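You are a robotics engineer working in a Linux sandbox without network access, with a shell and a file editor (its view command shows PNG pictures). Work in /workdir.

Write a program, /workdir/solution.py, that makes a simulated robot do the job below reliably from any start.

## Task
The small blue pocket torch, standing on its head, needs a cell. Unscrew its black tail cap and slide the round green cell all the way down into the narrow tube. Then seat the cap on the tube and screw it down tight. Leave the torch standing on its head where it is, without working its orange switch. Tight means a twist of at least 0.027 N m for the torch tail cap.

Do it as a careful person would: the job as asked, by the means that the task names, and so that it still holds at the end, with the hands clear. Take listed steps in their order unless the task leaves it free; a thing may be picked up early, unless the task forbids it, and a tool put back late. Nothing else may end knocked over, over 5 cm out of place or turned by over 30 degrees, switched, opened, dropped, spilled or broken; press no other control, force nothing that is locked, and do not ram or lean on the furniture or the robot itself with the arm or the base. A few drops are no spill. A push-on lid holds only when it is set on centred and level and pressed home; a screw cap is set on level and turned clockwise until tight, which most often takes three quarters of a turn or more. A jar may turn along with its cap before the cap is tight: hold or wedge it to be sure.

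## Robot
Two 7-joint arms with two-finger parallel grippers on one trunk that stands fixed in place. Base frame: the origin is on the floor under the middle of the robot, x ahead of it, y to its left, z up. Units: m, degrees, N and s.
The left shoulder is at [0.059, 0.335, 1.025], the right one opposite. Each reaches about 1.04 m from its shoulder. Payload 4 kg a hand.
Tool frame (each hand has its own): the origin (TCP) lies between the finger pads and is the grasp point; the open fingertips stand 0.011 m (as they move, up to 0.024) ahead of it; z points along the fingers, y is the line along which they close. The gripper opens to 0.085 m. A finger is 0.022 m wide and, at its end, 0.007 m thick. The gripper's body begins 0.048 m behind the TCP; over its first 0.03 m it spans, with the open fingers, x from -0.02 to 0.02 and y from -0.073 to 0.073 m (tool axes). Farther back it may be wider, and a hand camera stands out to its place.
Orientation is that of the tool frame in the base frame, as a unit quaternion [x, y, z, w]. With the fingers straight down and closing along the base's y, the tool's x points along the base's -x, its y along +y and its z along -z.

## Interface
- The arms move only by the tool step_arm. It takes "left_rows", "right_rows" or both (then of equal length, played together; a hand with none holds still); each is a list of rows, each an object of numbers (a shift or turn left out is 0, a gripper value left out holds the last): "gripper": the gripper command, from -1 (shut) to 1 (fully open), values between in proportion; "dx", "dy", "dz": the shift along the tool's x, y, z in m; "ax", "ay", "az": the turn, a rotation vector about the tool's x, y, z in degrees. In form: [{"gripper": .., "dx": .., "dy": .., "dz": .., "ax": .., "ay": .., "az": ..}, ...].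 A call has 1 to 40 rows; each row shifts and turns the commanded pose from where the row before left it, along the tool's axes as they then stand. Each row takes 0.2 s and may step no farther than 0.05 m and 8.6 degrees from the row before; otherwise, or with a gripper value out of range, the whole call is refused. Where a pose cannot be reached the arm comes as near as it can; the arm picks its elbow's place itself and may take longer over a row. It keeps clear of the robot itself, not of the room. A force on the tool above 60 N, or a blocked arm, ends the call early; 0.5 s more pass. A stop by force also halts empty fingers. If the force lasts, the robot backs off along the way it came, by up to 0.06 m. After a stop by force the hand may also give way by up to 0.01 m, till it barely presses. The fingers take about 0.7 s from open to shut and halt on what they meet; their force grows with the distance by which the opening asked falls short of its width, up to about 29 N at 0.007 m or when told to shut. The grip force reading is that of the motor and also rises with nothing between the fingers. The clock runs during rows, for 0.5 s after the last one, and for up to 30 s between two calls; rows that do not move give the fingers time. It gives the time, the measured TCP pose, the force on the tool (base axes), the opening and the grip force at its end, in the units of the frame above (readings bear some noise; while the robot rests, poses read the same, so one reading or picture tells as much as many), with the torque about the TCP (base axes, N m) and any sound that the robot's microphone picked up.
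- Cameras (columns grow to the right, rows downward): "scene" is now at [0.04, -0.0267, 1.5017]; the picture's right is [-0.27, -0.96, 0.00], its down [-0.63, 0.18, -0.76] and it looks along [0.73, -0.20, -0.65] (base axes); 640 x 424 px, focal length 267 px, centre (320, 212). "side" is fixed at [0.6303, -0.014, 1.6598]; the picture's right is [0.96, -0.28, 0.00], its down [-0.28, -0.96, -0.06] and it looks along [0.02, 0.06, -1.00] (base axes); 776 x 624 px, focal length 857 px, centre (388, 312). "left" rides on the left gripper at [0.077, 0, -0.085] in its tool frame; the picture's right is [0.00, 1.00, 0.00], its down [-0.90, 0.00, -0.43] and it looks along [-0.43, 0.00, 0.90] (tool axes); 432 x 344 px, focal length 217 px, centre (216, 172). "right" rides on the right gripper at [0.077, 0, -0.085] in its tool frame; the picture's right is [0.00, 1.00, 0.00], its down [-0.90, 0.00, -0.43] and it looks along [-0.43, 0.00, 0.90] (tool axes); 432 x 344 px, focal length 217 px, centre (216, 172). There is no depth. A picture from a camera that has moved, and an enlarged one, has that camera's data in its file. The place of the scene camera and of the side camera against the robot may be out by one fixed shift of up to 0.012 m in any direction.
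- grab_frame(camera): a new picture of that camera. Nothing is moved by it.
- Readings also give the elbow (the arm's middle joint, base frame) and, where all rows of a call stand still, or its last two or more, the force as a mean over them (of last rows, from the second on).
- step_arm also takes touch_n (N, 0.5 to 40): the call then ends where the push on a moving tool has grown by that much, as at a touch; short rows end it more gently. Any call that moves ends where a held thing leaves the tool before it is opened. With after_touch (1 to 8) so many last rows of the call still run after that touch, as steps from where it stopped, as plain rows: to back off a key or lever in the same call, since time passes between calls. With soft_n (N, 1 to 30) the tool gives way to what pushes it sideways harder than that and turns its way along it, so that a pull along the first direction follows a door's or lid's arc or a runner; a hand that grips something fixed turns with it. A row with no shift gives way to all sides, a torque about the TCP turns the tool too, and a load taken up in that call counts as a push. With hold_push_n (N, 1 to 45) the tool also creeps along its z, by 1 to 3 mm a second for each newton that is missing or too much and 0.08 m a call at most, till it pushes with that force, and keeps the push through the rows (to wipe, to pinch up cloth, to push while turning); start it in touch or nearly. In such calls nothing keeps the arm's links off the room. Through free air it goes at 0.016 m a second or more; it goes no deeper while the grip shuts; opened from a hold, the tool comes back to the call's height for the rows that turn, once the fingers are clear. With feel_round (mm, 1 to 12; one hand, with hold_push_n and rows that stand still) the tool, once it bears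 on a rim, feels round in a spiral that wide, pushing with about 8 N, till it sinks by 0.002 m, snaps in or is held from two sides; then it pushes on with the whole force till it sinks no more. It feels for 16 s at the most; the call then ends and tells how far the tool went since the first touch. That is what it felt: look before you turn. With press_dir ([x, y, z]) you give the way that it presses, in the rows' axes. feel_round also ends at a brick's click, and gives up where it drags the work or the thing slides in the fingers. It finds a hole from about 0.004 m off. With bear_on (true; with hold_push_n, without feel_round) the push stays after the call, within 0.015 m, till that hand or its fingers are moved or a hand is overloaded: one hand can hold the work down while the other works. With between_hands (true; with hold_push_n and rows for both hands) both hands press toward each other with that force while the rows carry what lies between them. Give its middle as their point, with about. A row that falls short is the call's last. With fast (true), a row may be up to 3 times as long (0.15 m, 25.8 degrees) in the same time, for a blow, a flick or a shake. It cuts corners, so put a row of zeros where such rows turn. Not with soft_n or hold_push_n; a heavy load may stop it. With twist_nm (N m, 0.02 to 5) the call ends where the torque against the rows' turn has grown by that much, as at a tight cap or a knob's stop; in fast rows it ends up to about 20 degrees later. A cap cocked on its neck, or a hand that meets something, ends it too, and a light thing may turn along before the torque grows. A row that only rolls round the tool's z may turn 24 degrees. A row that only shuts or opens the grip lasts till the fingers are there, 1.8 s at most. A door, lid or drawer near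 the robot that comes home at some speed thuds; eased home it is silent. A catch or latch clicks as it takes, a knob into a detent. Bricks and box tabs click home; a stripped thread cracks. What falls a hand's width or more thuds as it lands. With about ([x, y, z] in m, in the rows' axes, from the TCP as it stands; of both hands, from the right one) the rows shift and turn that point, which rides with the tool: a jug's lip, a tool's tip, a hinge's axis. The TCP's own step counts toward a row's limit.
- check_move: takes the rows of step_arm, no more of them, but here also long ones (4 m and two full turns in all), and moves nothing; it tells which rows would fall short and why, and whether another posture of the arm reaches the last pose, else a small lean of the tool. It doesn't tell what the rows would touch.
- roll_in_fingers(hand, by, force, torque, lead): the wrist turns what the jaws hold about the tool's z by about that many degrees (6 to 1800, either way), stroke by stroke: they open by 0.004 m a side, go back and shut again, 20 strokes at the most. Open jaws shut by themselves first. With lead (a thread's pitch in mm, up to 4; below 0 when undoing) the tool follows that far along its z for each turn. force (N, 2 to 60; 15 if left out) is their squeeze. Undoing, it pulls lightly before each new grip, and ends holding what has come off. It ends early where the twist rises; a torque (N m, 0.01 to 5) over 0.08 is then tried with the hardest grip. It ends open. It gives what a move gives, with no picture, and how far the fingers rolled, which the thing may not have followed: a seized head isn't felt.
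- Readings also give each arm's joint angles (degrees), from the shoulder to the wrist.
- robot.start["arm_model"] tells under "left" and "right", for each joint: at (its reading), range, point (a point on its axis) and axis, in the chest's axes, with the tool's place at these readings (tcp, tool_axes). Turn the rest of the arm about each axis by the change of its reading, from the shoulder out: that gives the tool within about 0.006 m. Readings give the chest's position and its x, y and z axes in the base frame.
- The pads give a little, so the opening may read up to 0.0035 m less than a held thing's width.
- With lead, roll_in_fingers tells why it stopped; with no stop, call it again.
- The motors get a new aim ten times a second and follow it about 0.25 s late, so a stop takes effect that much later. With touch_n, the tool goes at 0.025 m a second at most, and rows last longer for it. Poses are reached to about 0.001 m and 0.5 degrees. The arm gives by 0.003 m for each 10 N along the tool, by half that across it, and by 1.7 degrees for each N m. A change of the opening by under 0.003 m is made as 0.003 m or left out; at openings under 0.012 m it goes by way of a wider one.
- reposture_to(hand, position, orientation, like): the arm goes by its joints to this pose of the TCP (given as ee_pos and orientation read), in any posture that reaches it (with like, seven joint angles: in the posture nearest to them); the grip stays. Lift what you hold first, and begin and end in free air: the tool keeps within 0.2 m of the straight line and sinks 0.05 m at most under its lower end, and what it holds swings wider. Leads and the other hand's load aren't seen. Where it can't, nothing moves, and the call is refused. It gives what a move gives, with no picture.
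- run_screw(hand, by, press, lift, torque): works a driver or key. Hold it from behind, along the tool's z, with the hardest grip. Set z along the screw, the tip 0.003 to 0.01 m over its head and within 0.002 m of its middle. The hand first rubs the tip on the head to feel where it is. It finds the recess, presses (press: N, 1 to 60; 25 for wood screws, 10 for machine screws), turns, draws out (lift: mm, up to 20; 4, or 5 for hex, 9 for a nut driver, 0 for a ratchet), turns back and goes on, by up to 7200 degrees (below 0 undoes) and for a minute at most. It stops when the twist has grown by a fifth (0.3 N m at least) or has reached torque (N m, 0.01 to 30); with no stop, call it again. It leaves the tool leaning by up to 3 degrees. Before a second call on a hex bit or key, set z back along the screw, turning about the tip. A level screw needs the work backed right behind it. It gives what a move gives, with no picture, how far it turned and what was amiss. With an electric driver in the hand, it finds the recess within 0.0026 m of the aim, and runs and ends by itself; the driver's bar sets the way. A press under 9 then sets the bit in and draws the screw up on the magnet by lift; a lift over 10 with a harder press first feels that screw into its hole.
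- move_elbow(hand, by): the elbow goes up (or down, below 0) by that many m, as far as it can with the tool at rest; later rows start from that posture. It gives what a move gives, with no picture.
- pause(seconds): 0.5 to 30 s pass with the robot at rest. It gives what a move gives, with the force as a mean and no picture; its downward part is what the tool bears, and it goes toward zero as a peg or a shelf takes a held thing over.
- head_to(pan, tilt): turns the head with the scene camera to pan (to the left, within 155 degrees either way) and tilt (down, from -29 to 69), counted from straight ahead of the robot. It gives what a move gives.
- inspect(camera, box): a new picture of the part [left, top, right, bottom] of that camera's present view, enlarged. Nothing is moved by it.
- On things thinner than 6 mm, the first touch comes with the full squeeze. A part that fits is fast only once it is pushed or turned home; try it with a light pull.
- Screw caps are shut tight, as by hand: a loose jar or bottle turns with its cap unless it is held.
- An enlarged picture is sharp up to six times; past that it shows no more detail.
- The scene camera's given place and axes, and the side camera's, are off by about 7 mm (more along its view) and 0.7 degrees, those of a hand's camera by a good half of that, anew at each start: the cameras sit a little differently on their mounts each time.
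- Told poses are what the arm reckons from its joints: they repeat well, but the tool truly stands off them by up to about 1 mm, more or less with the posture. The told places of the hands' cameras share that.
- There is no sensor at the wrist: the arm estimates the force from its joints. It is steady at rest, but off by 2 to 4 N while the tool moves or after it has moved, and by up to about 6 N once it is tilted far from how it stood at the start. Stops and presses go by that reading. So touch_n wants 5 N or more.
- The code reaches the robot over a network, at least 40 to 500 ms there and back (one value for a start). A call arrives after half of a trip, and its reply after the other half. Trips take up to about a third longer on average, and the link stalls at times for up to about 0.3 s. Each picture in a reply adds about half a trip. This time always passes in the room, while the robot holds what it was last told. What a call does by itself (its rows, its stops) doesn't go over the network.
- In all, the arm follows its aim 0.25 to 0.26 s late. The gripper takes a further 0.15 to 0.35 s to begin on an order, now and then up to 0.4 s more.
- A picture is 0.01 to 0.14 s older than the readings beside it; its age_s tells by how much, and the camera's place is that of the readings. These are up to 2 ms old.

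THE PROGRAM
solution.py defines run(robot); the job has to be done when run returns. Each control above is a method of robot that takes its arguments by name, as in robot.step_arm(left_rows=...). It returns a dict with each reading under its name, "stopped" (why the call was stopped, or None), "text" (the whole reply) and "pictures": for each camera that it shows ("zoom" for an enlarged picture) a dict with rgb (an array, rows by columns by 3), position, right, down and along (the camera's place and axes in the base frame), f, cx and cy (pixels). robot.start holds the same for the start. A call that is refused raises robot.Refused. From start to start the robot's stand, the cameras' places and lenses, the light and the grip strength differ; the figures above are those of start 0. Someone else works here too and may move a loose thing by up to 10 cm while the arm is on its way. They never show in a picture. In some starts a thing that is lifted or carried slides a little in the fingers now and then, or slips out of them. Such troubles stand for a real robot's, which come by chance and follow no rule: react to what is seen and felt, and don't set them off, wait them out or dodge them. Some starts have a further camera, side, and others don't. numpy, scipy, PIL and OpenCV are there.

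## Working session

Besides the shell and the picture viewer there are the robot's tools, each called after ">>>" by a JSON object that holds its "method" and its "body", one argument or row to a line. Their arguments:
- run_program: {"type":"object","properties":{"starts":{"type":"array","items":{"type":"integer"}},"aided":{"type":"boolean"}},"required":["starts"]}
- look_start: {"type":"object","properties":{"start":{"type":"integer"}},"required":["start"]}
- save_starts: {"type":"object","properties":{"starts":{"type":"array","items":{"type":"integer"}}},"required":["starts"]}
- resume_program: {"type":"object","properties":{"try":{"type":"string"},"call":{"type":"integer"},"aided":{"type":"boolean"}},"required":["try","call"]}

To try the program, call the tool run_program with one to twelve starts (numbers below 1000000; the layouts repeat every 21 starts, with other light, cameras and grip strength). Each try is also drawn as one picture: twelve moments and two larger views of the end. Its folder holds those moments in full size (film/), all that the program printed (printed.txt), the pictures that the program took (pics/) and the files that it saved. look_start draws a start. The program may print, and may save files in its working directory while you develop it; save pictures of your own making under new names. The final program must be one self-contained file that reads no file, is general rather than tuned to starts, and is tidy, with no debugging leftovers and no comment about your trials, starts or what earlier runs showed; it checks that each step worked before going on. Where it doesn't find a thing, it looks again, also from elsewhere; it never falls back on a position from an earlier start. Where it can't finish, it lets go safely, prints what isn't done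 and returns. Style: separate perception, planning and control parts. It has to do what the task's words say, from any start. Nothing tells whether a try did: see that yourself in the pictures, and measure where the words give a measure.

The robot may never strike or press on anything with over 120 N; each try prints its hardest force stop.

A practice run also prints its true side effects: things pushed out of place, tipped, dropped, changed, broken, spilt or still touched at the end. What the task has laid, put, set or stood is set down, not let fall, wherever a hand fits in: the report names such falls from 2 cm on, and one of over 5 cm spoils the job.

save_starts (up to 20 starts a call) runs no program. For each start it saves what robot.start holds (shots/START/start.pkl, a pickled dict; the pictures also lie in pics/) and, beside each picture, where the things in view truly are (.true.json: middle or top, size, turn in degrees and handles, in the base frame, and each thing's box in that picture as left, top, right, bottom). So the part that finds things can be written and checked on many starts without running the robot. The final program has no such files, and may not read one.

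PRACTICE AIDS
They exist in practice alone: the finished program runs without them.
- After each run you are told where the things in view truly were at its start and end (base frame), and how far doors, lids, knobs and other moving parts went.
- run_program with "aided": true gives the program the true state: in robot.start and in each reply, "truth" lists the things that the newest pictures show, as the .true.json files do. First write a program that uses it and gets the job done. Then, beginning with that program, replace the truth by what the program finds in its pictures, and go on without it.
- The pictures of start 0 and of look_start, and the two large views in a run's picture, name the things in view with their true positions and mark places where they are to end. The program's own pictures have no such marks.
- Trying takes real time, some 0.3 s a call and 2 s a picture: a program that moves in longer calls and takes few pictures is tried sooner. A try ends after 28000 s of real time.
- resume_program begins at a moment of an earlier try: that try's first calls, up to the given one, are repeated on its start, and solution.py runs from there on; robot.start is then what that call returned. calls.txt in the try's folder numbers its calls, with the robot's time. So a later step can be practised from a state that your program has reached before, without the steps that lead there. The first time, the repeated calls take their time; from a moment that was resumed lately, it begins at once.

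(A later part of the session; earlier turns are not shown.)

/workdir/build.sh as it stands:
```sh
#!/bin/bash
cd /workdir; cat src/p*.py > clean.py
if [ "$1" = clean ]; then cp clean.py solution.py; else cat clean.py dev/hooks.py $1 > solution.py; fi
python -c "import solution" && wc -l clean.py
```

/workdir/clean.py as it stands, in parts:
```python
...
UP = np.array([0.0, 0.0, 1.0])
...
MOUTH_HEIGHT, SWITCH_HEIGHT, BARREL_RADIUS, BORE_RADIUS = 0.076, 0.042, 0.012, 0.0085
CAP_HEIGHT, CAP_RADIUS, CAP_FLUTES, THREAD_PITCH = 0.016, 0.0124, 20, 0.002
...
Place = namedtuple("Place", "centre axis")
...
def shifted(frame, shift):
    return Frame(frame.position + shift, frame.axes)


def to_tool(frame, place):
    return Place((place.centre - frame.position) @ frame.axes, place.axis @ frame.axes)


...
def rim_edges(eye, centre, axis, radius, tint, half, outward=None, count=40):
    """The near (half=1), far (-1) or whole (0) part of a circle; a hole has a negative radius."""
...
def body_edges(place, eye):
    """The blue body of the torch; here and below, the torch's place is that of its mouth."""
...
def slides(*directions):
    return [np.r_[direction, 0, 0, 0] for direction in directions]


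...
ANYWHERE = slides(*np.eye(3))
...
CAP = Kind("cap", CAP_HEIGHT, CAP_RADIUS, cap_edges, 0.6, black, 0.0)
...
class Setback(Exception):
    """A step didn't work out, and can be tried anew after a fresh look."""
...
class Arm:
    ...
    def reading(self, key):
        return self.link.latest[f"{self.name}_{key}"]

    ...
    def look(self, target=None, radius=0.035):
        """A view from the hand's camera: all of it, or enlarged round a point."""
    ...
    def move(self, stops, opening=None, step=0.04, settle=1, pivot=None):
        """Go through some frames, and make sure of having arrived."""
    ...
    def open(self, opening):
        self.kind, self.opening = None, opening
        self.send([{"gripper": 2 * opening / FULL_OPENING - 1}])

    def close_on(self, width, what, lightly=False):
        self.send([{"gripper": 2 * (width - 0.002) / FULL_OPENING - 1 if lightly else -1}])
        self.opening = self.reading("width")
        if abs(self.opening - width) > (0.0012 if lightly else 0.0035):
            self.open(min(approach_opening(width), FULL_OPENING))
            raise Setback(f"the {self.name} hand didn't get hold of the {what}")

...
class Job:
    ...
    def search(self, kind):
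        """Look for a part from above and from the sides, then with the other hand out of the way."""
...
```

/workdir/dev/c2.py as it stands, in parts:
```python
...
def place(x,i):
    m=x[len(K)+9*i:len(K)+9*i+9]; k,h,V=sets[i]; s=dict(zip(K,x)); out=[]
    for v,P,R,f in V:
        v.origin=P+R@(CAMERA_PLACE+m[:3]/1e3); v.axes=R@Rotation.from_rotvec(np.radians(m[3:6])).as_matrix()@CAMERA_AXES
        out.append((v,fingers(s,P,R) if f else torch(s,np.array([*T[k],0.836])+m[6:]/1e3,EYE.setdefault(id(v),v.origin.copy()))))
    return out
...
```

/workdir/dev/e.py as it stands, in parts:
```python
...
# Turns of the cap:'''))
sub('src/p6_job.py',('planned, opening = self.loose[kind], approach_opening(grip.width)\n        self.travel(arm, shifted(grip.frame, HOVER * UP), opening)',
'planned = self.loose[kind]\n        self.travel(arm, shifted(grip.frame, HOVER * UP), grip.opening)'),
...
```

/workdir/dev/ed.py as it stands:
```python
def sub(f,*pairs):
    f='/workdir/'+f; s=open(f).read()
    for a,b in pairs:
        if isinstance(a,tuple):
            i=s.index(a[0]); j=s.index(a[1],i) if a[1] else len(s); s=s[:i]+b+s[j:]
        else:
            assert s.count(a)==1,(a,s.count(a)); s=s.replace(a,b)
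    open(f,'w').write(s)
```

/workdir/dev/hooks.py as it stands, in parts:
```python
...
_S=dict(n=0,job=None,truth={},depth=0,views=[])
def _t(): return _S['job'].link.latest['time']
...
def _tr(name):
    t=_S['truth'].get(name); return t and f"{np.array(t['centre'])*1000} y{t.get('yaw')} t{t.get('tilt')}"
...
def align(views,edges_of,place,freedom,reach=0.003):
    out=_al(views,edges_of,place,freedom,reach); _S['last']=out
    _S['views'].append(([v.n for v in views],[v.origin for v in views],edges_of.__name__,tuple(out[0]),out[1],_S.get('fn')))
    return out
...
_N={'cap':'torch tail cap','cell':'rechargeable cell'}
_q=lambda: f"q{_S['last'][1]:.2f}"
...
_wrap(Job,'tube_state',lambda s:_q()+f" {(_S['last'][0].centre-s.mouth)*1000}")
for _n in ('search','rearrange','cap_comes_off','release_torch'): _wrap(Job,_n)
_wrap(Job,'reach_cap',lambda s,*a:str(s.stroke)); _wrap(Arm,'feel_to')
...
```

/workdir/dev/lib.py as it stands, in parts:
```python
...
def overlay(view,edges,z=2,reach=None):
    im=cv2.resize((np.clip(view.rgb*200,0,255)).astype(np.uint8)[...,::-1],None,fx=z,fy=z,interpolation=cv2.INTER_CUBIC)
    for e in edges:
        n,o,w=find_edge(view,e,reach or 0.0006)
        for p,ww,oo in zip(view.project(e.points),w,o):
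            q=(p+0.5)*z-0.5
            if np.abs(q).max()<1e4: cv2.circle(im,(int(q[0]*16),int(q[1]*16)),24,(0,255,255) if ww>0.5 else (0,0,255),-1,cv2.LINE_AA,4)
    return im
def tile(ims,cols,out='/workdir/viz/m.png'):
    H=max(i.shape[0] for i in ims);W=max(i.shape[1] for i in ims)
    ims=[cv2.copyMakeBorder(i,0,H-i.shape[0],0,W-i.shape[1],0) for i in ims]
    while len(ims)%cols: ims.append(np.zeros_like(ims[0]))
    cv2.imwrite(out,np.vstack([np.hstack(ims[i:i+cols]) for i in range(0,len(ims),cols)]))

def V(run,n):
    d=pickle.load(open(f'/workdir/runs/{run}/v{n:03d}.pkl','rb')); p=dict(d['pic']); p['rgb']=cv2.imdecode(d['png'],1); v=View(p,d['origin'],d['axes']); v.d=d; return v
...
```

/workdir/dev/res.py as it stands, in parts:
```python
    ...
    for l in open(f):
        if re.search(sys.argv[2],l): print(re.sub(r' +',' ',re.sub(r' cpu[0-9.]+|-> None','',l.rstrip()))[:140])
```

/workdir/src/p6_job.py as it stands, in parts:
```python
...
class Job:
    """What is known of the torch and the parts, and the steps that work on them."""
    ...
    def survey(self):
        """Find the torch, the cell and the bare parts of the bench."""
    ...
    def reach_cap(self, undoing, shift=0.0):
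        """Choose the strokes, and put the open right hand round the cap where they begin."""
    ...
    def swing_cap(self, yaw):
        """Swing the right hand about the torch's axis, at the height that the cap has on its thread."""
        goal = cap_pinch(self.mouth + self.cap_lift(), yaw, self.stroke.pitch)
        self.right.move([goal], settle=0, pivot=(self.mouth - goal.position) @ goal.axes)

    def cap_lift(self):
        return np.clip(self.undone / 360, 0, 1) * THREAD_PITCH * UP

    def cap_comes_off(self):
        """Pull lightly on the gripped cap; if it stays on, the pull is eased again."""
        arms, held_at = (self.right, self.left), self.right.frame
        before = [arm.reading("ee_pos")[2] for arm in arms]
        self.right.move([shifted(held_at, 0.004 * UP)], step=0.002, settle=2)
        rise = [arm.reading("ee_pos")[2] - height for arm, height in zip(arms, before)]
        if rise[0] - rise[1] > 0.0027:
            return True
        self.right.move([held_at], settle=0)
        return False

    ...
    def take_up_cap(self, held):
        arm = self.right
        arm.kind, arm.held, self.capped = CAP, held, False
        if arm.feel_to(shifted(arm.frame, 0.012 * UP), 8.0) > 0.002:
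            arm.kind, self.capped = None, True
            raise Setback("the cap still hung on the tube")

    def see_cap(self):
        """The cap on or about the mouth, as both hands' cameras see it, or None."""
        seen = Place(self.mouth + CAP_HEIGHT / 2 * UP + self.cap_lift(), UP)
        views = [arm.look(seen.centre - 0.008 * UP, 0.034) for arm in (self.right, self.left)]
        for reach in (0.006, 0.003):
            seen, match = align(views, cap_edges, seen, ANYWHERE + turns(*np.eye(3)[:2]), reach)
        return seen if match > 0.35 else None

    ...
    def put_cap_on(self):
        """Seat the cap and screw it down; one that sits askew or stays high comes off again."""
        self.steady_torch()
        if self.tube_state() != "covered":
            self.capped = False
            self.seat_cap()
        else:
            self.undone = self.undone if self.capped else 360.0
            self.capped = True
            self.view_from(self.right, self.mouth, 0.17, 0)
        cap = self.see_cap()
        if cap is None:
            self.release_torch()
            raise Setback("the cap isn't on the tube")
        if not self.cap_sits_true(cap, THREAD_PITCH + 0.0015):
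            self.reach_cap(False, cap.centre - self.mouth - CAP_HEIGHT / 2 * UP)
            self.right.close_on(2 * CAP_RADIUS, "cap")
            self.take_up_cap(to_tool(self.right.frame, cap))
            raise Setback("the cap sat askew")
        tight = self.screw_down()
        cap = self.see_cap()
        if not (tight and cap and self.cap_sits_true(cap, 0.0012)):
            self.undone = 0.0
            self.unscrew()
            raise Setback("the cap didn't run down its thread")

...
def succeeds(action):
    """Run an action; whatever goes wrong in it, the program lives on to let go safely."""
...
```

View /workdir/viz/m.png

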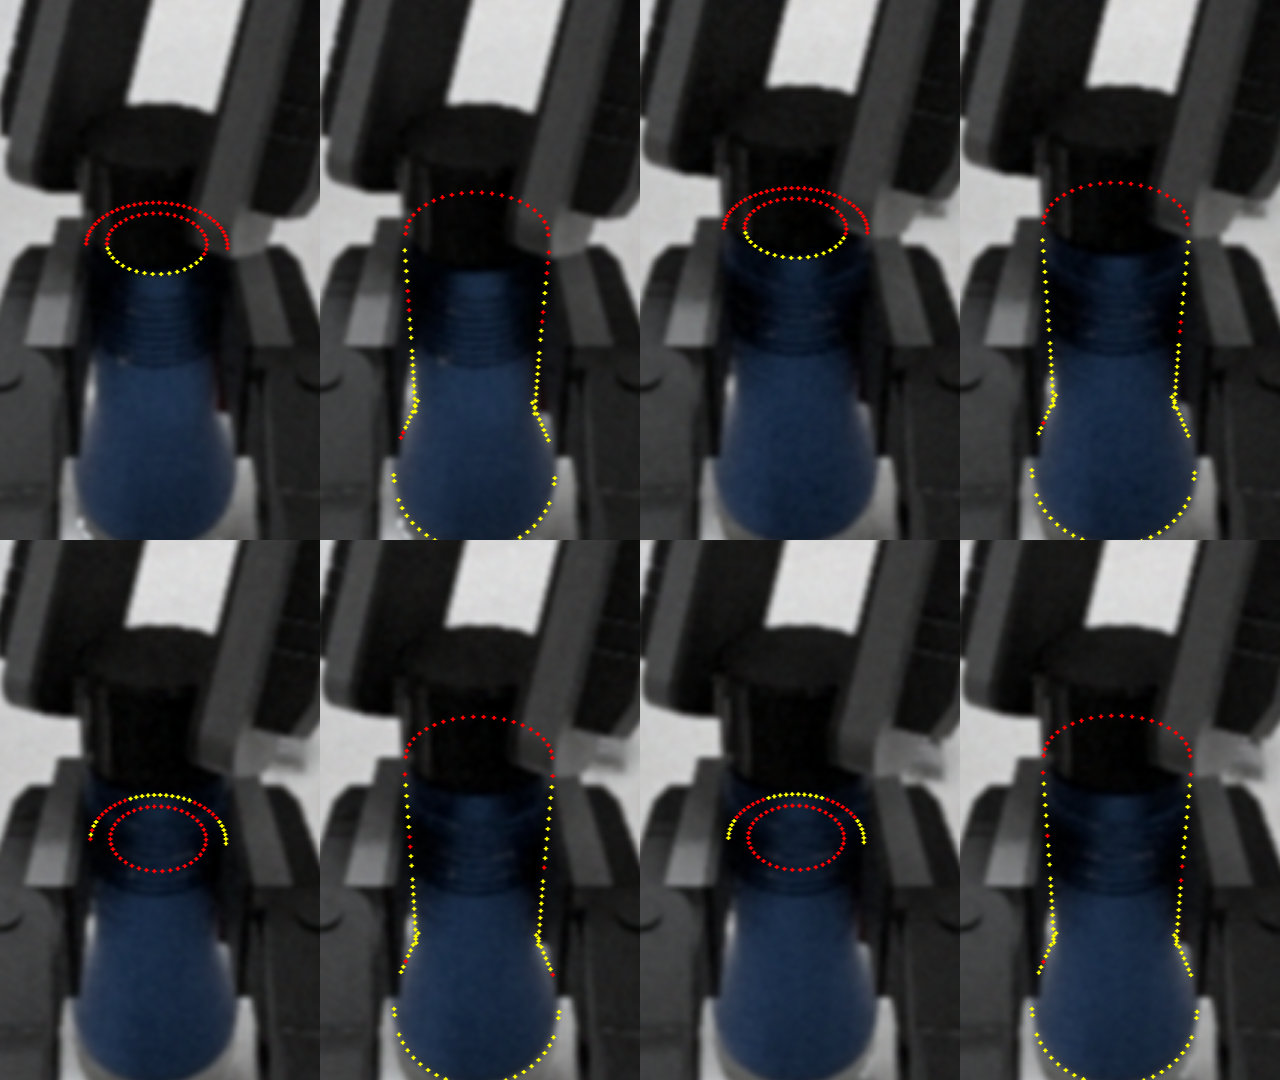

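```bash
cd /workdir/dev && python - <<'EOF'
from ed import sub
sub('src/p6_job.py',
(('    def cap_comes_off(self):','    def see_cap(self):'),'''    def torch_level(self):
        """The height of the mouth, judged by the torch's body, which the cap doesn't hide."""
        view = self.left.look(self.mouth - 0.04 * UP, 0.045)
        return align([view], body_edges, Place(self.mouth, UP), slides(UP), 0.007)[0].centre[2]

    def cap_comes_off(self, cap):
        """Lift the gripped cap in stages; if the torch is seen to come along, stand it down again."""
        arm, held_at, level = self.right, self.right.frame, self.torch_level()
        arm.kind, arm.held, self.capped = CAP, to_tool(held_at, cap), False
        for rise in (0.005, 0.016):
            arm.move([shifted(held_at, rise * UP)], step=0.003)
            if self.torch_level() - level > 0.4 * rise:
                arm.kind, self.capped = None, True
                arm.move([held_at], step=0.003)
                self.left.open(0.034)
                self.left.close_on(2 * BARREL_RADIUS, "torch")
                return False
        return True

    def unscrew(self):
        """Turn the cap stroke by stroke until it lifts off, and keep it in the hand."""
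        arm, free = self.right, Place(self.mouth + (THREAD_PITCH + CAP_HEIGHT / 2) * UP, UP)
        self.reach_cap(True, self.cap_lift())
        _, low, high = self.stroke
        for _ in range(900 // (high - low)):
            arm.close_on(2 * CAP_RADIUS, "cap")
            self.undone += high - low
            self.swing_cap(high)
            if self.undone > 360 and self.cap_comes_off(free):
                return
            arm.open(0.034)
            self.swing_cap(low)
        raise Setback("the cap didn't come off")

'''),
('''            self.take_up_cap(to_tool(self.right.frame, cap))
            raise Setback("the cap sat askew")''','''            raise Setback("the cap sat askew" if self.cap_comes_off(cap) else "the cap is stuck askew")'''))
EOF
cd /workdir; sed -i "s/for _n in ('search','rearrange','cap_comes_off','release_torch')/for _n in ('search','rearrange','cap_comes_off','release_torch')/" dev/hooks.py
cat >> dev/hooks.py <<'EOF'
_tl=Job.torch_level
def _torch_level(s):
    z=_tl(s); print(f"{_t():6.1f}   level {1000*(z-s.mouth[2]):.2f} {_q()} T {_tr('pocket torch')} cap {_tr(_N['cap'])} f{s.right.reading('ft_force')} v{_S['n']}"); return z
Job.torch_level=_torch_level
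EOF
cat > dev/early.py <<'EOF'

def scenario(robot):
    job=Job(robot); job.survey(); job.undone=220.0; job.cap_lift=lambda: np.clip((job.undone-220)/360,0,1)*THREAD_PITCH*UP
    job.torch_edges=lambda: capped_torch_edges if job.capped else open_torch_edges
    succeeds(job.take_cap_off); job.left.look(); job.right.look(); print(_tr('torch tail cap'),_tr('pocket torch'))
EOF
./build.sh dev/early.py
```

```text
1619 clean.py
```

>>> {"method": "run_program", "body": {
  "starts": [60,50,61,46],
  "aided": true
}}

```text
start 60: the program ran to its end; ended at 91 s after 76 calls; force stops 0; side effects: pocket torch is still touched; pocket torch/cap is still touched; picture: runs/042_start60/film.png
truly, at the start (base frame, m): pocket torch middle [0.73, 0.05, 0.798], turned -90.0 degrees; rechargeable cell middle [0.71, -0.1, 0.767], turned 90.0 degrees; pocket torch tube top [0.73, 0.05, 0.79], turned -90.0 degrees; torch tail cap middle [0.73, 0.05, 0.844], turned -90.0 degrees; pocket torch switch middle [0.715, 0.05, 0.802], slid to -0.0 (shut 0.0, open 0.006)
truly, at the end (base frame, m): pocket torch middle [0.73, 0.049, 0.798], turned -90.0 degrees; rechargeable cell middle [0.71, -0.1, 0.767], turned 90.0 degrees; pocket torch tube top [0.73, 0.049, 0.79], turned -90.0 degrees; pocket torch switch middle [0.715, 0.049, 0.802], slid to -0.0 (shut 0.0, open 0.006); torch tail cap middle [0.716, -0.001, 0.768], turned -25.0 degrees; bass knob middle [0.904, 0.083, 0.771], turned to -0.0 degrees (shut -135.0, open 135.0); volume knob middle [0.908, 0.064, 0.771], turned to 70.0 degrees (shut 0.0, open 270.0); amplifier middle [0.957, 0.095, 0.77], turned 102.0 degrees; phone middle [0.951, -0.014, 0.764], turned -78.0 degrees; red clip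 jaw middle [0.98, -0.129, 0.767], turned to -0.0 degrees (shut 0.0, open 14.0); red clip middle [0.979, -0.129, 0.764], turned 164.0 degrees; torch reflector middle [0.961, -0.207, 0.777], turned -58.0 degrees; red torch lead middle [1.0, -0.156, 0.775]; black lamp wire middle [0.989, -0.187, 0.782]; small black clip jaw middle [1.035, -0.107, 0.767], turned to -0.0 degrees (shut 0.0, open 14.0); small black clip middle [1.034, -0.107, 0.764], turned 140.0 degrees
truly, parts that move: pocket torch switch slides from 0 (shut) to 6 (open) mm: -0 at the start, -0 to -0 on the way, -0 at the end; bass knob turns from -135 (shut) to 135 (open) degrees: -0 at the start, -0 to -0 on the way, -0 at the end; volume knob turns from 0 (shut) to 270 (open) degrees: 70 at the start, 70 to 70 on the way, 70 at the end; treble knob turns from -135 (shut) to 135 (open) degrees: 50 at the start, 50 to 50 on the way, 50 at the end; red clip jaw turns from 0 (shut) to 14 (open) degrees: -0 at the start, -0 to -0 on the way, -0 at the end; small black clip jaw turns from 0 (shut) to 14 (open) degrees: -0 at the start, -0 to -0 on the way, -0 at the end; cell tester sliding contact slides from 0 (shut) to 12 (open) mm: 0 at the start, 0 to 0 on the way, 0 at the end
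1 setbacks; [716.  -1. 768.] y-25.0 t0 [730.  49. 798.] y-90.0 t0

start 50: the program ran to its end; ended at 87 s after 80 calls; force stops 0; side effects: pocket torch is still touched; picture: runs/042_start50/film.png
truly, at the start (base frame, m): pocket torch middle [0.73, 0.05, 0.798], turned -90.0 degrees; rechargeable cell middle [0.71, -0.1, 0.767], turned 90.0 degrees; pocket torch tube top [0.73, 0.05, 0.79], turned -90.0 degrees; torch tail cap middle [0.73, 0.05, 0.844], turned -90.0 degrees
truly, at the end (base frame, m): pocket torch middle [0.73, 0.048, 0.798], turned -90.0 degrees; rechargeable cell middle [0.71, -0.1, 0.767], turned 90.0 degrees; pocket torch tube top [0.73, 0.047, 0.79], turned -90.0 degrees; torch tail cap middle [0.719, -0.021, 0.768], turned -72.0 degrees; treble knob middle [0.899, 0.102, 0.771], turned to 50.0 degrees (shut -135.0, open 135.0); bass knob middle [0.904, 0.083, 0.771], turned to -0.0 degrees (shut -135.0, open 135.0); volume knob middle [0.908, 0.064, 0.771], turned to 70.0 degrees (shut 0.0, open 270.0); amplifier middle [0.957, 0.095, 0.77], turned 102.0 degrees; phone middle [0.951, -0.014, 0.764], turned -78.0 degrees; red clip jaw middle [0.98, -0.129, 0.767], turned to -0.0 degrees (shut 0.0, open 14.0); red clip middle [0.979, -0.129, 0.764], turned 164.0 degrees; torch reflector middle [0.961, -0.207, 0.777], turned -58.0 degrees; small black clip jaw middle [1.035, -0.107, 0.767], turned to -0.0 degrees (shut 0.0, open 14.0); black test lead middle [1.05, 0.004, 0.765]; small black clip middle [1.034, -0.107, 0.764], turned 140.0 degrees; torch switch board middle [1.02, -0.162, 0.773], turned -146.0 degrees
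truly, parts that move: pocket torch switch slides from 0 (shut) to 6 (open) mm: -0 at the start, -0 to -0 on the way, -0 at the end; bass knob turns from -135 (shut) to 135 (open) degrees: -0 at the start, -0 to -0 on the way, -0 at the end; volume knob turns from 0 (shut) to 270 (open) degrees: 70 at the start, 70 to 70 on the way, 70 at the end; treble knob turns from -135 (shut) to 135 (open) degrees: 50 at the start, 50 to 50 on the way, 50 at the end; red clip jaw turns from 0 (shut) to 14 (open) degrees: -0 at the start, -0 to -0 on the way, -0 at the end; small black clip jaw turns from 0 (shut) to 14 (open) degrees: -0 at the start, -0 to -0 on the way, -0 at the end
0 setbacks; [719. -21. 768.] y-72.0 t0 [730.  48. 798.] y-90.0 t0

start 61: the program ran to its end; ended at 100 s after 83 calls; force stops 0; side effects: pocket torch is still touched; picture: runs/042_start61/film.png
truly, at the start (base frame, m): pocket torch middle [0.73, 0.05, 0.798], turned -90.0 degrees; rechargeable cell middle [0.71, -0.1, 0.767], turned 90.0 degrees; pocket torch tube top [0.73, 0.05, 0.79], turned -90.0 degrees; torch tail cap middle [0.73, 0.05, 0.844], turned -90.0 degrees
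truly, at the end (base frame, m): pocket torch middle [0.731, 0.049, 0.798], turned -90.0 degrees; rechargeable cell middle [0.71, -0.1, 0.767], turned 90.0 degrees; pocket torch tube top [0.731, 0.049, 0.79], turned -90.0 degrees; torch tail cap middle [0.718, -0.019, 0.768], turned -74.0 degrees; treble knob middle [0.899, 0.102, 0.771], turned to 50.0 degrees (shut -135.0, open 135.0); bass knob middle [0.904, 0.083, 0.771], turned to -0.0 degrees (shut -135.0, open 135.0); volume knob middle [0.908, 0.064, 0.771], turned to 70.0 degrees (shut 0.0, open 270.0); amplifier middle [0.957, 0.095, 0.77], turned 102.0 degrees; phone middle [0.951, -0.014, 0.764], turned -78.0 degrees; red clip jaw middle [0.98, -0.129, 0.767], turned to -0.0 degrees (shut 0.0, open 14.0); red clip middle [0.979, -0.129, 0.764], turned 164.0 degrees; torch reflector middle [0.961, -0.207, 0.777], turned -58.0 degrees; black test lead middle [1.05, 0.004, 0.765]; small black clip jaw middle [1.035, -0.107, 0.767], turned to -0.0 degrees (shut 0.0, open 14.0); small black clip middle [1.034, -0.107, 0.764], turned 140.0 degrees; torch switch board middle [1.02, -0.162, 0.773], turned -146.0 degrees
truly, parts that move: pocket torch switch slides from 0 (shut) to 6 (open) mm: -0 at the start, -0 to -0 on the way, -0 at the end; volume knob turns from 0 (shut) to 270 (open) degrees: 70 at the start, 70 to 70 on the way, 70 at the end; bass knob turns from -135 (shut) to 135 (open) degrees: -0 at the start, -0 to -0 on the way, -0 at the end; treble knob turns from -135 (shut) to 135 (open) degrees: 50 at the start, 50 to 50 on the way, 50 at the end; red clip jaw turns from 0 (shut) to 14 (open) degrees: -0 at the start, -0 to -0 on the way, -0 at the end; small black clip jaw turns from 0 (shut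) to 14 (open) degrees: -0 at the start, -0 to -0 on the way, -0 at the end; cell tester sliding contact slides from 0 (shut) to 12 (open) mm: 0 at the start, 0 to 0 on the way, 0 at the end
0 setbacks; [718. -19. 768.] y-74.0 t0 [731.  49. 798.] y-90.0 t0

start 46: the program ran to its end; ended at 114 s after 81 calls; force stops 0; side effects: pocket torch is still touched; picture: runs/042_start46/film.png
truly, at the start (base frame, m): pocket torch middle [0.68, 0.1, 0.798], turned -90.0 degrees; rechargeable cell middle [0.66, -0.05, 0.767], turned 90.0 degrees; pocket torch tube top [0.68, 0.1, 0.79], turned -90.0 degrees; torch tail cap middle [0.68, 0.1, 0.844], turned -90.0 degrees; pocket torch switch middle [0.665, 0.1, 0.802], slid to -0.0 (shut 0.0, open 0.006)
truly, at the end (base frame, m): pocket torch middle [0.68, 0.098, 0.798], turned -89.0 degrees; rechargeable cell middle [0.66, -0.05, 0.767], turned 90.0 degrees; pocket torch tube top [0.68, 0.098, 0.79], turned -89.0 degrees; pocket torch switch middle [0.665, 0.098, 0.803], slid to -0.0 (shut 0.0, open 0.006); torch tail cap middle [0.668, 0.031, 0.768], turned -75.0 degrees; treble knob middle [0.849, 0.152, 0.771], turned to 50.0 degrees (shut -135.0, open 135.0); bass knob middle [0.854, 0.133, 0.771], turned to -0.0 degrees (shut -135.0, open 135.0); volume knob middle [0.858, 0.114, 0.771], turned to 70.0 degrees (shut 0.0, open 270.0); amplifier middle [0.907, 0.145, 0.77], turned 102.0 degrees; phone middle [0.901, 0.036, 0.764], turned -78.0 degrees; red clip jaw middle [0.93, -0.079, 0.767], turned to -0.0 degrees (shut 0.0, open 14.0); red clip middle [0.929, -0.079, 0.764], turned 164.0 degrees; amplifier power plug middle [0.963, 0.181, 0.77], turned 102.0 degrees; torch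 reflector middle [0.911, -0.157, 0.777], turned -58.0 degrees; red torch lead middle [0.95, -0.106, 0.775]; black lamp wire middle [0.939, -0.137, 0.782]
truly, parts that move: pocket torch switch slides from 0 (shut) to 6 (open) mm: -0 at the start, -0 to -0 on the way, -0 at the end; volume knob turns from 0 (shut) to 270 (open) degrees: 70 at the start, 70 to 70 on the way, 70 at the end; bass knob turns from -135 (shut) to 135 (open) degrees: -0 at the start, -0 to -0 on the way, -0 at the end; treble knob turns from -135 (shut) to 135 (open) degrees: 50 at the start, 50 to 50 on the way, 50 at the end; red clip jaw turns from 0 (shut) to 14 (open) degrees: -0 at the start, -0 to -0 on the way, -0 at the end; small black clip jaw turns from 0 (shut) to 14 (open) degrees: -0 at the start, -0 to -0 on the way, -0 at the end
0 setbacks; [668.  31. 768.] y-75.0 t0 [680.  98. 798.] y-89.0 t0
```

```bash
cd /workdir && cp dev/candidate_035.py solution.py; for r in runs/042_*; do echo == $r; grep -E "level|comes_off|Setback|stopped|tube_state" $r/log.txt | sed -E 's/ cpu[0-9.]+//; s/ +/ /g; s/cap_comes_off\(.*\) ->/off ->/' | cut -c1-140; done
```

```text
== runs/042_start46
 30.4 tube_state() -> covered q0.13 [-1.9 7.2 3.2] v13
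 51.8 level 0.45 q0.45 T [680. 100. 798.] y-90.0 t0 cap [680. 100. 845.] y60.0 t0 f[0.5, 1.0, 2.5] v15
 53.8 level 3.97 q0.38 T [680. 99. 800.] y-90.0 t0 cap [680. 99. 847.] y60.0 t0 f[1.3, 1.4, -2.2] v16
 59.1 off -> False v16
 67.8 level 2.07 q0.33 T [680. 99. 798.] y-90.0 t0 cap [680. 100. 846.] y135.0 t0 f[2.0, -3.0, 1.8] v17
 69.9 level 5.27 q0.31 T [680. 99. 801.] y-90.0 t0 cap [680. 99. 848.] y135.0 t0 f[1.7, -2.6, -3.5] v18
 75.0 off -> False v18
 83.8 level 0.79 q0.45 T [680. 99. 798.] y-90.0 t0 cap [680. 99. 846.] y-150.0 t0 f[0.7, -0.7, 1.6] v19
 85.8 level 4.94 q0.44 T [680. 99. 801.] y-90.0 t0 cap [680. 99. 849.] y-150.0 t0 f[2.2, -0.3, -4.3] v20
 90.9 off -> False v20
 99.5 level 3.33 q0.40 T [680. 99. 798.] y-89.0 t1 cap [680. 99. 847.] y-75.0 t0 f[0.9, -2.6, 1.7] v21
 101.5 level 4.82 q0.45 T [680. 98. 798.] y-89.0 t0 cap [681. 100. 852.] y-75.0 t0 f[1.2, 0.4, 1.7] v22
 103.9 level 4.54 q0.44 T [680. 98. 798.] y-89.0 t0 cap [681. 99. 863.] y-75.0 t0 f[-0.3, -1.1, 0.0] v23
 103.9 off -> True v23
 111.7 tube_state() -> empty q0.54 [ 0.2 -0.7 1.3] v25
== runs/042_start50
 20.4 tube_state() -> covered q0.15 [-2.4 9.6 5.6] v13
 37.6 level 0.51 q0.53 T [730. 49. 798.] y-90.0 t0 cap [730. 49. 845.] y60.0 t0 f[-1.0, -0.7, 0.3] v15
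 39.1 level 3.31 q0.49 T [730. 48. 799.] y-90.0 t0 cap [730. 48. 846.] y60.0 t0 f[0.0, 1.4, -2.6] v16
 42.9 off -> False v16
 50.4 level 2.30 q0.48 T [731. 48. 798.] y-90.0 t0 cap [731. 48. 846.] y136.0 t0 f[-1.2, -3.6, 0.6] v17
 51.8 level 6.22 q0.40 T [731. 48. 800.] y-90.0 t0 cap [731. 48. 848.] y136.0 t0 f[0.1, -2.2, -5.3] v18
 55.6 off -> False v18
 63.1 level 3.44 q0.43 T [731. 48. 798.] y-90.0 t0 cap [731. 48. 846.] y-147.0 t0 f[0.2, -2.3, 1.7] v19
 64.5 level 5.61 q0.43 T [731. 47. 800.] y-90.0 t0 cap [731. 48. 848.] y-148.0 t0 f[0.1, -2.8, -4.8] v20
 68.5 off -> False v20
 76.1 level 3.34 q0.48 T [730. 48. 798.] y-90.0 t0 cap [731. 48. 846.] y-72.0 t0 f[-2.1, -2.6, 1.4] v21
 77.5 level 4.47 q0.37 T [730. 47. 798.] y-91.0 t0 cap [731. 48. 850.] y-72.0 t0 f[0.3, -1.5, -1.3] v22
 79.3 level 4.31 q0.48 T [730. 47. 798.] y-91.0 t0 cap [731. 48. 862.] y-72.0 t0 f[3.9, -0.1, -1.0] v23
 79.3 off -> True v23
 85.8 tube_state() -> empty q0.54 [ 0.1 -0.7 1.3] v25
== runs/042_start60
 25.4 tube_state() -> covered q0.15 [-1.8 7.9 3.8] v13
 43.5 level -0.52 q0.56 T [730. 50. 798.] y-90.0 t0 cap [730. 50. 845.] y60.0 t0 f[0.0, 1.0, -0.4] v15
 45.0 level 3.19 q0.52 T [730. 49. 801.] y-90.0 t0 cap [730. 49. 848.] y59.0 t0 f[0.6, 1.1, -7.4] v16
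 49.0 off -> False v16
 57.2 level -0.06 q0.51 T [730. 50. 798.] y-90.0 t0 cap [730. 50. 846.] y134.0 t0 f[-0.9, 2.3, 1.3] v17
 58.8 level 3.79 q0.51 T [730. 49. 801.] y-90.0 t0 cap [730. 49. 849.] y134.0 t0 f[1.5, 2.4, -5.8] v18
 62.9 off -> False v18
 71.0 level -0.10 q0.51 T [730. 50. 798.] y-90.0 t0 cap [730. 50. 846.] y-151.0 t0 f[-0.2, -0.2, -2.3] v19
 72.6 level 3.14 q0.52 T [730. 49. 800.] y-90.0 t0 cap [730. 49. 848.] y-151.0 t0 f[0.7, -1.0, -4.4] v20
 76.7 off -> False v20
 84.7 level 0.38 q0.45 T [730. 49. 798.] y-90.0 t0 cap [729. 49. 846.] y-76.0 t0 f[-1.0, 1.5, 0.2] v21
 86.3 level 0.47 q0.52 T [730. 49. 798.] y-90.0 t0 cap [729. 49. 851.] y-77.0 t0 f[0.4, 1.2, -3.3] v22
 88.2 level 0.45 q0.54 T [730. 49. 798.] y-90.0 t0 cap [730. 49. 862.] y-77.0 t0 f[-0.1, 1.5, -0.9] v23
 88.2 off -> True v23
 stopped: stopped in row 8 (right hand): the held thing left the tool; the commanded pose is now the measured one
Setback: the cap slipped out of the fingers.
== runs/042_start61
 25.4 tube_state() -> covered q0.15 [-1.6 7.5 3.6] v14
 43.9 level 0.20 q0.52 T [730. 50. 798.] y-90.0 t0 cap [730. 50. 845.] y60.0 t0 f[1.7, 0.4, 1.5] v16
 45.6 level 3.08 q0.48 T [730. 50. 801.] y-90.0 t0 cap [730. 50. 848.] y60.0 t0 f[2.2, 0.0, -3.8] v17
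 49.8 off -> False v17
 57.8 level 0.53 q0.49 T [730. 50. 798.] y-90.0 t0 cap [730. 50. 846.] y135.0 t0 f[0.1, -1.1, -0.2] v18
 59.4 level 4.66 q0.48 T [730. 49. 801.] y-90.0 t0 cap [730. 49. 849.] y135.0 t0 f[1.0, -0.8, -3.6] v19
 63.7 off -> False v19
 71.7 level 0.96 q0.50 T [730. 49. 798.] y-90.0 t0 cap [730. 50. 846.] y-150.0 t0 f[2.7, -0.4, 1.1] v20
 73.3 level 4.15 q0.46 T [730. 49. 801.] y-90.0 t0 cap [730. 49. 849.] y-150.0 t0 f[3.2, 1.9, -4.4] v21
 78.5 off -> False v21
 87.4 level 2.31 q0.46 T [730. 49. 798.] y-90.0 t0 cap [730. 49. 846.] y-74.0 t0 f[1.3, -1.9, 3.0] v22
 89.0 level 2.56 q0.47 T [731. 49. 798.] y-90.0 t0 cap [730. 50. 851.] y-74.0 t1 f[2.0, -1.3, 0.1] v23
 91.1 level 2.57 q0.51 T [731. 49. 798.] y-90.0 t0 cap [730. 49. 862.] y-74.0 t1 f[1.5, -1.5, -0.3] v24
 91.1 off -> True v24
 98.1 tube_state() -> empty q0.55 [ 0.5 -0.5 1.1] v26
```

```bash
cd /workdir/dev && cat > e11.py <<'EOF'
from lib import *
import re
ims=[]
def lip(place,eye): return rim_edges(eye, place.centre, place.axis, BARREL_RADIUS-0.002, blue, 1, place.axis, 64)
def both(place,eye): return body_edges(place,eye)+lip(place,eye)
for r in sorted(glob.glob('/workdir/runs/042_*')):
    print(r)
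    for l in open(r+'/log.txt'):
        if ' level ' in l:
            n=int(re.search(r'v(\d+)$',l.strip()).group(1)); v=V(r.split('/')[-1],n); mouth=v.d['mouth']; o=[]
            for e,f in ((body_edges,ANYWHERE),(lip,slides(UP)),(both,ANYWHERE)):
                s,m=align([v],e,Place(mouth,UP),f,0.007); o.append(f"{np.round((s.centre-mouth)*1000,1)} q{m:.2f}")
            print(n,*o,re.sub(' +',' ',l.split('T ')[1].split(' f[')[0]))
            if '50' in r and n>=19: ims.append(overlay(v,both(s,v.origin),1))
tile(ims,5)
EOF
python e11.py | sed -E 's/ +/ /g'
```

```text
/workdir/runs/042_start46
15 [ 1.2 -2.4 -4.8] q0.53 [ 0. 0. -1.8] q0.81 [ 0.8 -1.6 -3.3] q0.56 [680. 100. 798.] y-90.0 t0 cap [680. 100. 845.] y60.0 t0
16 [ 1.6 -2.9 -2.5] q0.48 [0. 0. 0.7] q0.88 [ 1.4 -2.6 -1.8] q0.56 [680. 99. 800.] y-90.0 t0 cap [680. 99. 847.] y60.0 t0
17 [ 1.7 -3. -4.6] q0.51 [ 0. 0. -1.] q0.70 [ 1.5 -2.5 -3.6] q0.61 [680. 99. 798.] y-90.0 t0 cap [680. 100. 846.] y135.0 t0
18 [ 2.3 -4.2 -3.6] q0.51 [0. 0. 1.5] q0.71 [ 1.8 -3.2 -1.6] q0.56 [680. 99. 801.] y-90.0 t0 cap [680. 99. 848.] y135.0 t0
19 [ 1.4 -4. -7.5] q0.48 [ 0. 0. -1.5] q0.76 [ 0.6 -2. -3.4] q0.58 [680. 99. 798.] y-90.0 t0 cap [680. 99. 846.] y-150.0 t0
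20 [ 1.5 -3.2 -2. ] q0.53 [0. 0. 1.8] q0.67 [ 1.2 -2.6 -0.7] q0.57 [680. 99. 801.] y-90.0 t0 cap [680. 99. 849.] y-150.0 t0
21 [ 1.5 -3.2 -3.4] q0.50 [ 0. 0. -0.8] q0.78 [ 1.6 -3.5 -3.9] q0.56 [680. 99. 798.] y-89.0 t1 cap [680. 99. 847.] y-75.0 t0
22 [ 1.7 -4.6 -4.7] q0.51 [0. 0. 3.2] q0.58 [ 0.5 -1.4 1.9] q0.50 [680. 98. 798.] y-89.0 t0 cap [681. 100. 852.] y-75.0 t0
23 [ 1.4 -3.8 -3.3] q0.55 [0. 0. 3.1] q0.35 [ 0.5 -1.4 1.8] q0.46 [680. 98. 798.] y-89.0 t0 cap [681. 99. 863.] y-75.0 t0
/workdir/runs/042_start50
15 [ 1.2 -2.3 -4.2] q0.60 [ 0. 0. -0.9] q0.81 [ 0.6 -1.1 -1.9] q0.61 [730. 49. 798.] y-90.0 t0 cap [730. 49. 845.] y60.0 t0
16 [ 0.8 -2.7 -1.8] q0.59 [0. 0. 1.] q0.77 [ 0.6 -2.2 -0.9] q0.62 [730. 48. 799.] y-90.0 t0 cap [730. 48. 846.] y60.0 t0
17 [ 1.4 -2.7 -3. ] q0.63 [ 0. 0. -0.3] q0.76 [ 1.4 -2.5 -2.6] q0.64 [731. 48. 798.] y-90.0 t0 cap [731. 48. 846.] y136.0 t0
18 [ 1.5 -3.5 -0.5] q0.61 [0. 0. 2.5] q0.78 [ 1.5 -3.6 -0.6] q0.61 [731. 48. 800.] y-90.0 t0 cap [731. 48. 848.] y136.0 t0
19 [ 1.3 -3.6 -3.4] q0.60 [0. 0. 0.2] q0.84 [ 1.1 -3.1 -2.4] q0.64 [731. 48. 798.] y-90.0 t0 cap [731. 48. 846.] y-147.0 t0
20 [ 1.5 -3.9 -1.7] q0.61 [0. 0. 1.9] q0.75 [ 1.4 -3.6 -1.2] q0.64 [731. 47. 800.] y-90.0 t0 cap [731. 48. 848.] y-148.0 t0
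21 [ 1.2 -3.2 -2.8] q0.59 [0. 0. 0.2] q0.83 [ 1.1 -2.9 -2.3] q0.63 [730. 48. 798.] y-90.0 t0 cap [731. 48. 846.] y-72.0 t0
22 [ 0.8 -3.9 -2.4] q0.61 [0. 0. 3.8] q0.59 [-0.3 -1. 3.1] q0.53 [730. 47. 798.] y-91.0 t0 cap [731. 48. 850.] y-72.0 t0
23 [ 1.2 -4.1 -3.3] q0.63 [0. 0. 3.7] q0.40 [-0.1 -0.7 3.2] q0.50 [730. 47. 798.] y-91.0 t0 cap [731. 48. 862.] y-72.0 t0
/workdir/runs/042_start60
15 [ 0.6 -1.4 -3.2] q0.62 [ 0. 0. -1.7] q0.78 [ 0.5 -1.1 -2.8] q0.65 [730. 50. 798.] y-90.0 t0 cap [730. 50. 845.] y60.0 t0
16 [ 0.8 -2.3 -1.2] q0.51 [0. 0. 1.4] q0.67 [ 0.5 -1.6 0.1] q0.61 [730. 49. 801.] y-90.0 t0 cap [730. 49. 848.] y59.0 t0
17 [ 0.6 -2. -3.8] q0.57 [ 0. 0. -1.4] q0.76 [ 0.3 -1.2 -2.4] q0.62 [730. 50. 798.] y-90.0 t0 cap [730. 50. 846.] y134.0 t0
18 [ 0.6 -2.2 -0.3] q0.60 [0. 0. 1.7] q0.71 [ 0.5 -2. 0.1] q0.69 [730. 49. 801.] y-90.0 t0 cap [730. 49. 849.] y134.0 t0
19 [ 0.9 -1.7 -3.5] q0.58 [ 0. 0. -1.6] q0.64 [ 0.8 -1.2 -2.7] q0.61 [730. 50. 798.] y-90.0 t0 cap [730. 50. 846.] y-151.0 t0
20 [ 0.7 -1.4 0.3] q0.57 [0. 0. 1.] q0.89 [ 0.8 -1.8 -0.5] q0.64 [730. 49. 800.] y-90.0 t0 cap [730. 49. 848.] y-151.0 t0
21 [ 0. -1.5 -2.4] q0.55 [ 0. 0. -1.4] q0.64 [-0. -1.7 -2.7] q0.63 [730. 49. 798.] y-90.0 t0 cap [729. 49. 846.] y-76.0 t0
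22 [ 0.4 -2.5 -4.2] q0.52 [0. 0. 1.8] q0.59 [-0.7 1.1 2.8] q0.51 [730. 49. 798.] y-90.0 t0 cap [729. 49. 851.] y-77.0 t0
23 [ 0.2 -2.2 -3.6] q0.60 [0. 0. 1.9] q0.48 [-0.8 1.1 2.8] q0.50 [730. 49. 798.] y-90.0 t0 cap [730. 49. 862.] y-77.0 t0
/workdir/runs/042_start61
16 [ 0.3 -1.5 -2.6] q0.53 [ 0. 0. -1.5] q0.82 [ 0.4 -1.7 -3. ] q0.59 [730. 50. 798.] y-90.0 t0 cap [730. 50. 845.] y60.0 t0
17 [ 0.5 -1.5 0.3] q0.55 [0. 0. 1.] q0.83 [ 0.5 -2. -0.7] q0.60 [730. 50. 801.] y-90.0 t0 cap [730. 50. 848.] y60.0 t0
18 [ 0.6 -1.6 -2.5] q0.55 [ 0. 0. -1.3] q0.77 [ 0.6 -1.8 -3. ] q0.62 [730. 50. 798.] y-90.0 t0 cap [730. 50. 846.] y135.0 t0
19 [ 1. -2. 0.7] q0.58 [0. 0. 1.9] q0.77 [ 1.2 -2.6 -0.4] q0.64 [730. 49. 801.] y-90.0 t0 cap [730. 49. 849.] y135.0 t0
20 [ 0.4 -2.3 -3.2] q0.51 [ 0. 0. -1.2] q0.70 [ 0.3 -2.1 -3. ] q0.59 [730. 49. 798.] y-90.0 t0 cap [730. 50. 846.] y-150.0 t0
21 [ 0.7 -2.5 -0.6] q0.56 [0. 0. 1.4] q0.62 [ 0.8 -2.8 -1.1] q0.60 [730. 49. 801.] y-90.0 t0 cap [730. 49. 849.] y-150.0 t0
22 [ 1.2 -3.5 -4.3] q0.48 [ 0. 0. -0.5] q0.94 [ 0.8 -2.7 -2.9] q0.64 [730. 49. 798.] y-90.0 t0 cap [730. 49. 846.] y-74.0 t0
23 [ 1.2 -2.8 -2.9] q0.55 [0. 0. 3.1] q0.69 [0.2 0.4 3.3] q0.51 [731. 49. 798.] y-90.0 t0 cap [730. 50. 851.] y-74.0 t1
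24 [ 1. -2.4 -2.1] q0.57 [0. 0. 3.2] q0.38 [0. 0.5 3.4] q0.45 [731. 49. 798.] y-90.0 t0 cap [730. 49. 862.] y-74.0 t1
```

View /workdir/viz/m.png

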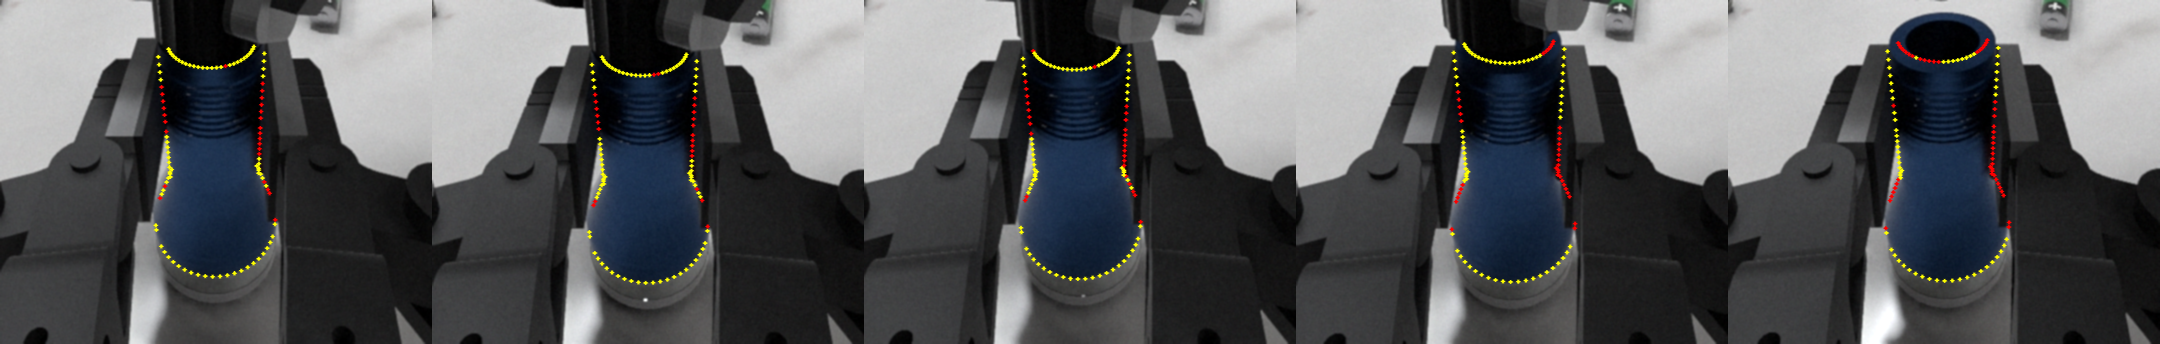

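```bash
cd /workdir && ./build.sh clean && cp solution.py dev/candidate_043.py && grep -n "take_up_cap\|hooks\|truth" solution.py; python -m pyflakes solution.py 2>&1 | head; awk 'length>110' solution.py | wc -l
```

```text
1619 clean.py
python3.13: No module named pyflakes
0
```

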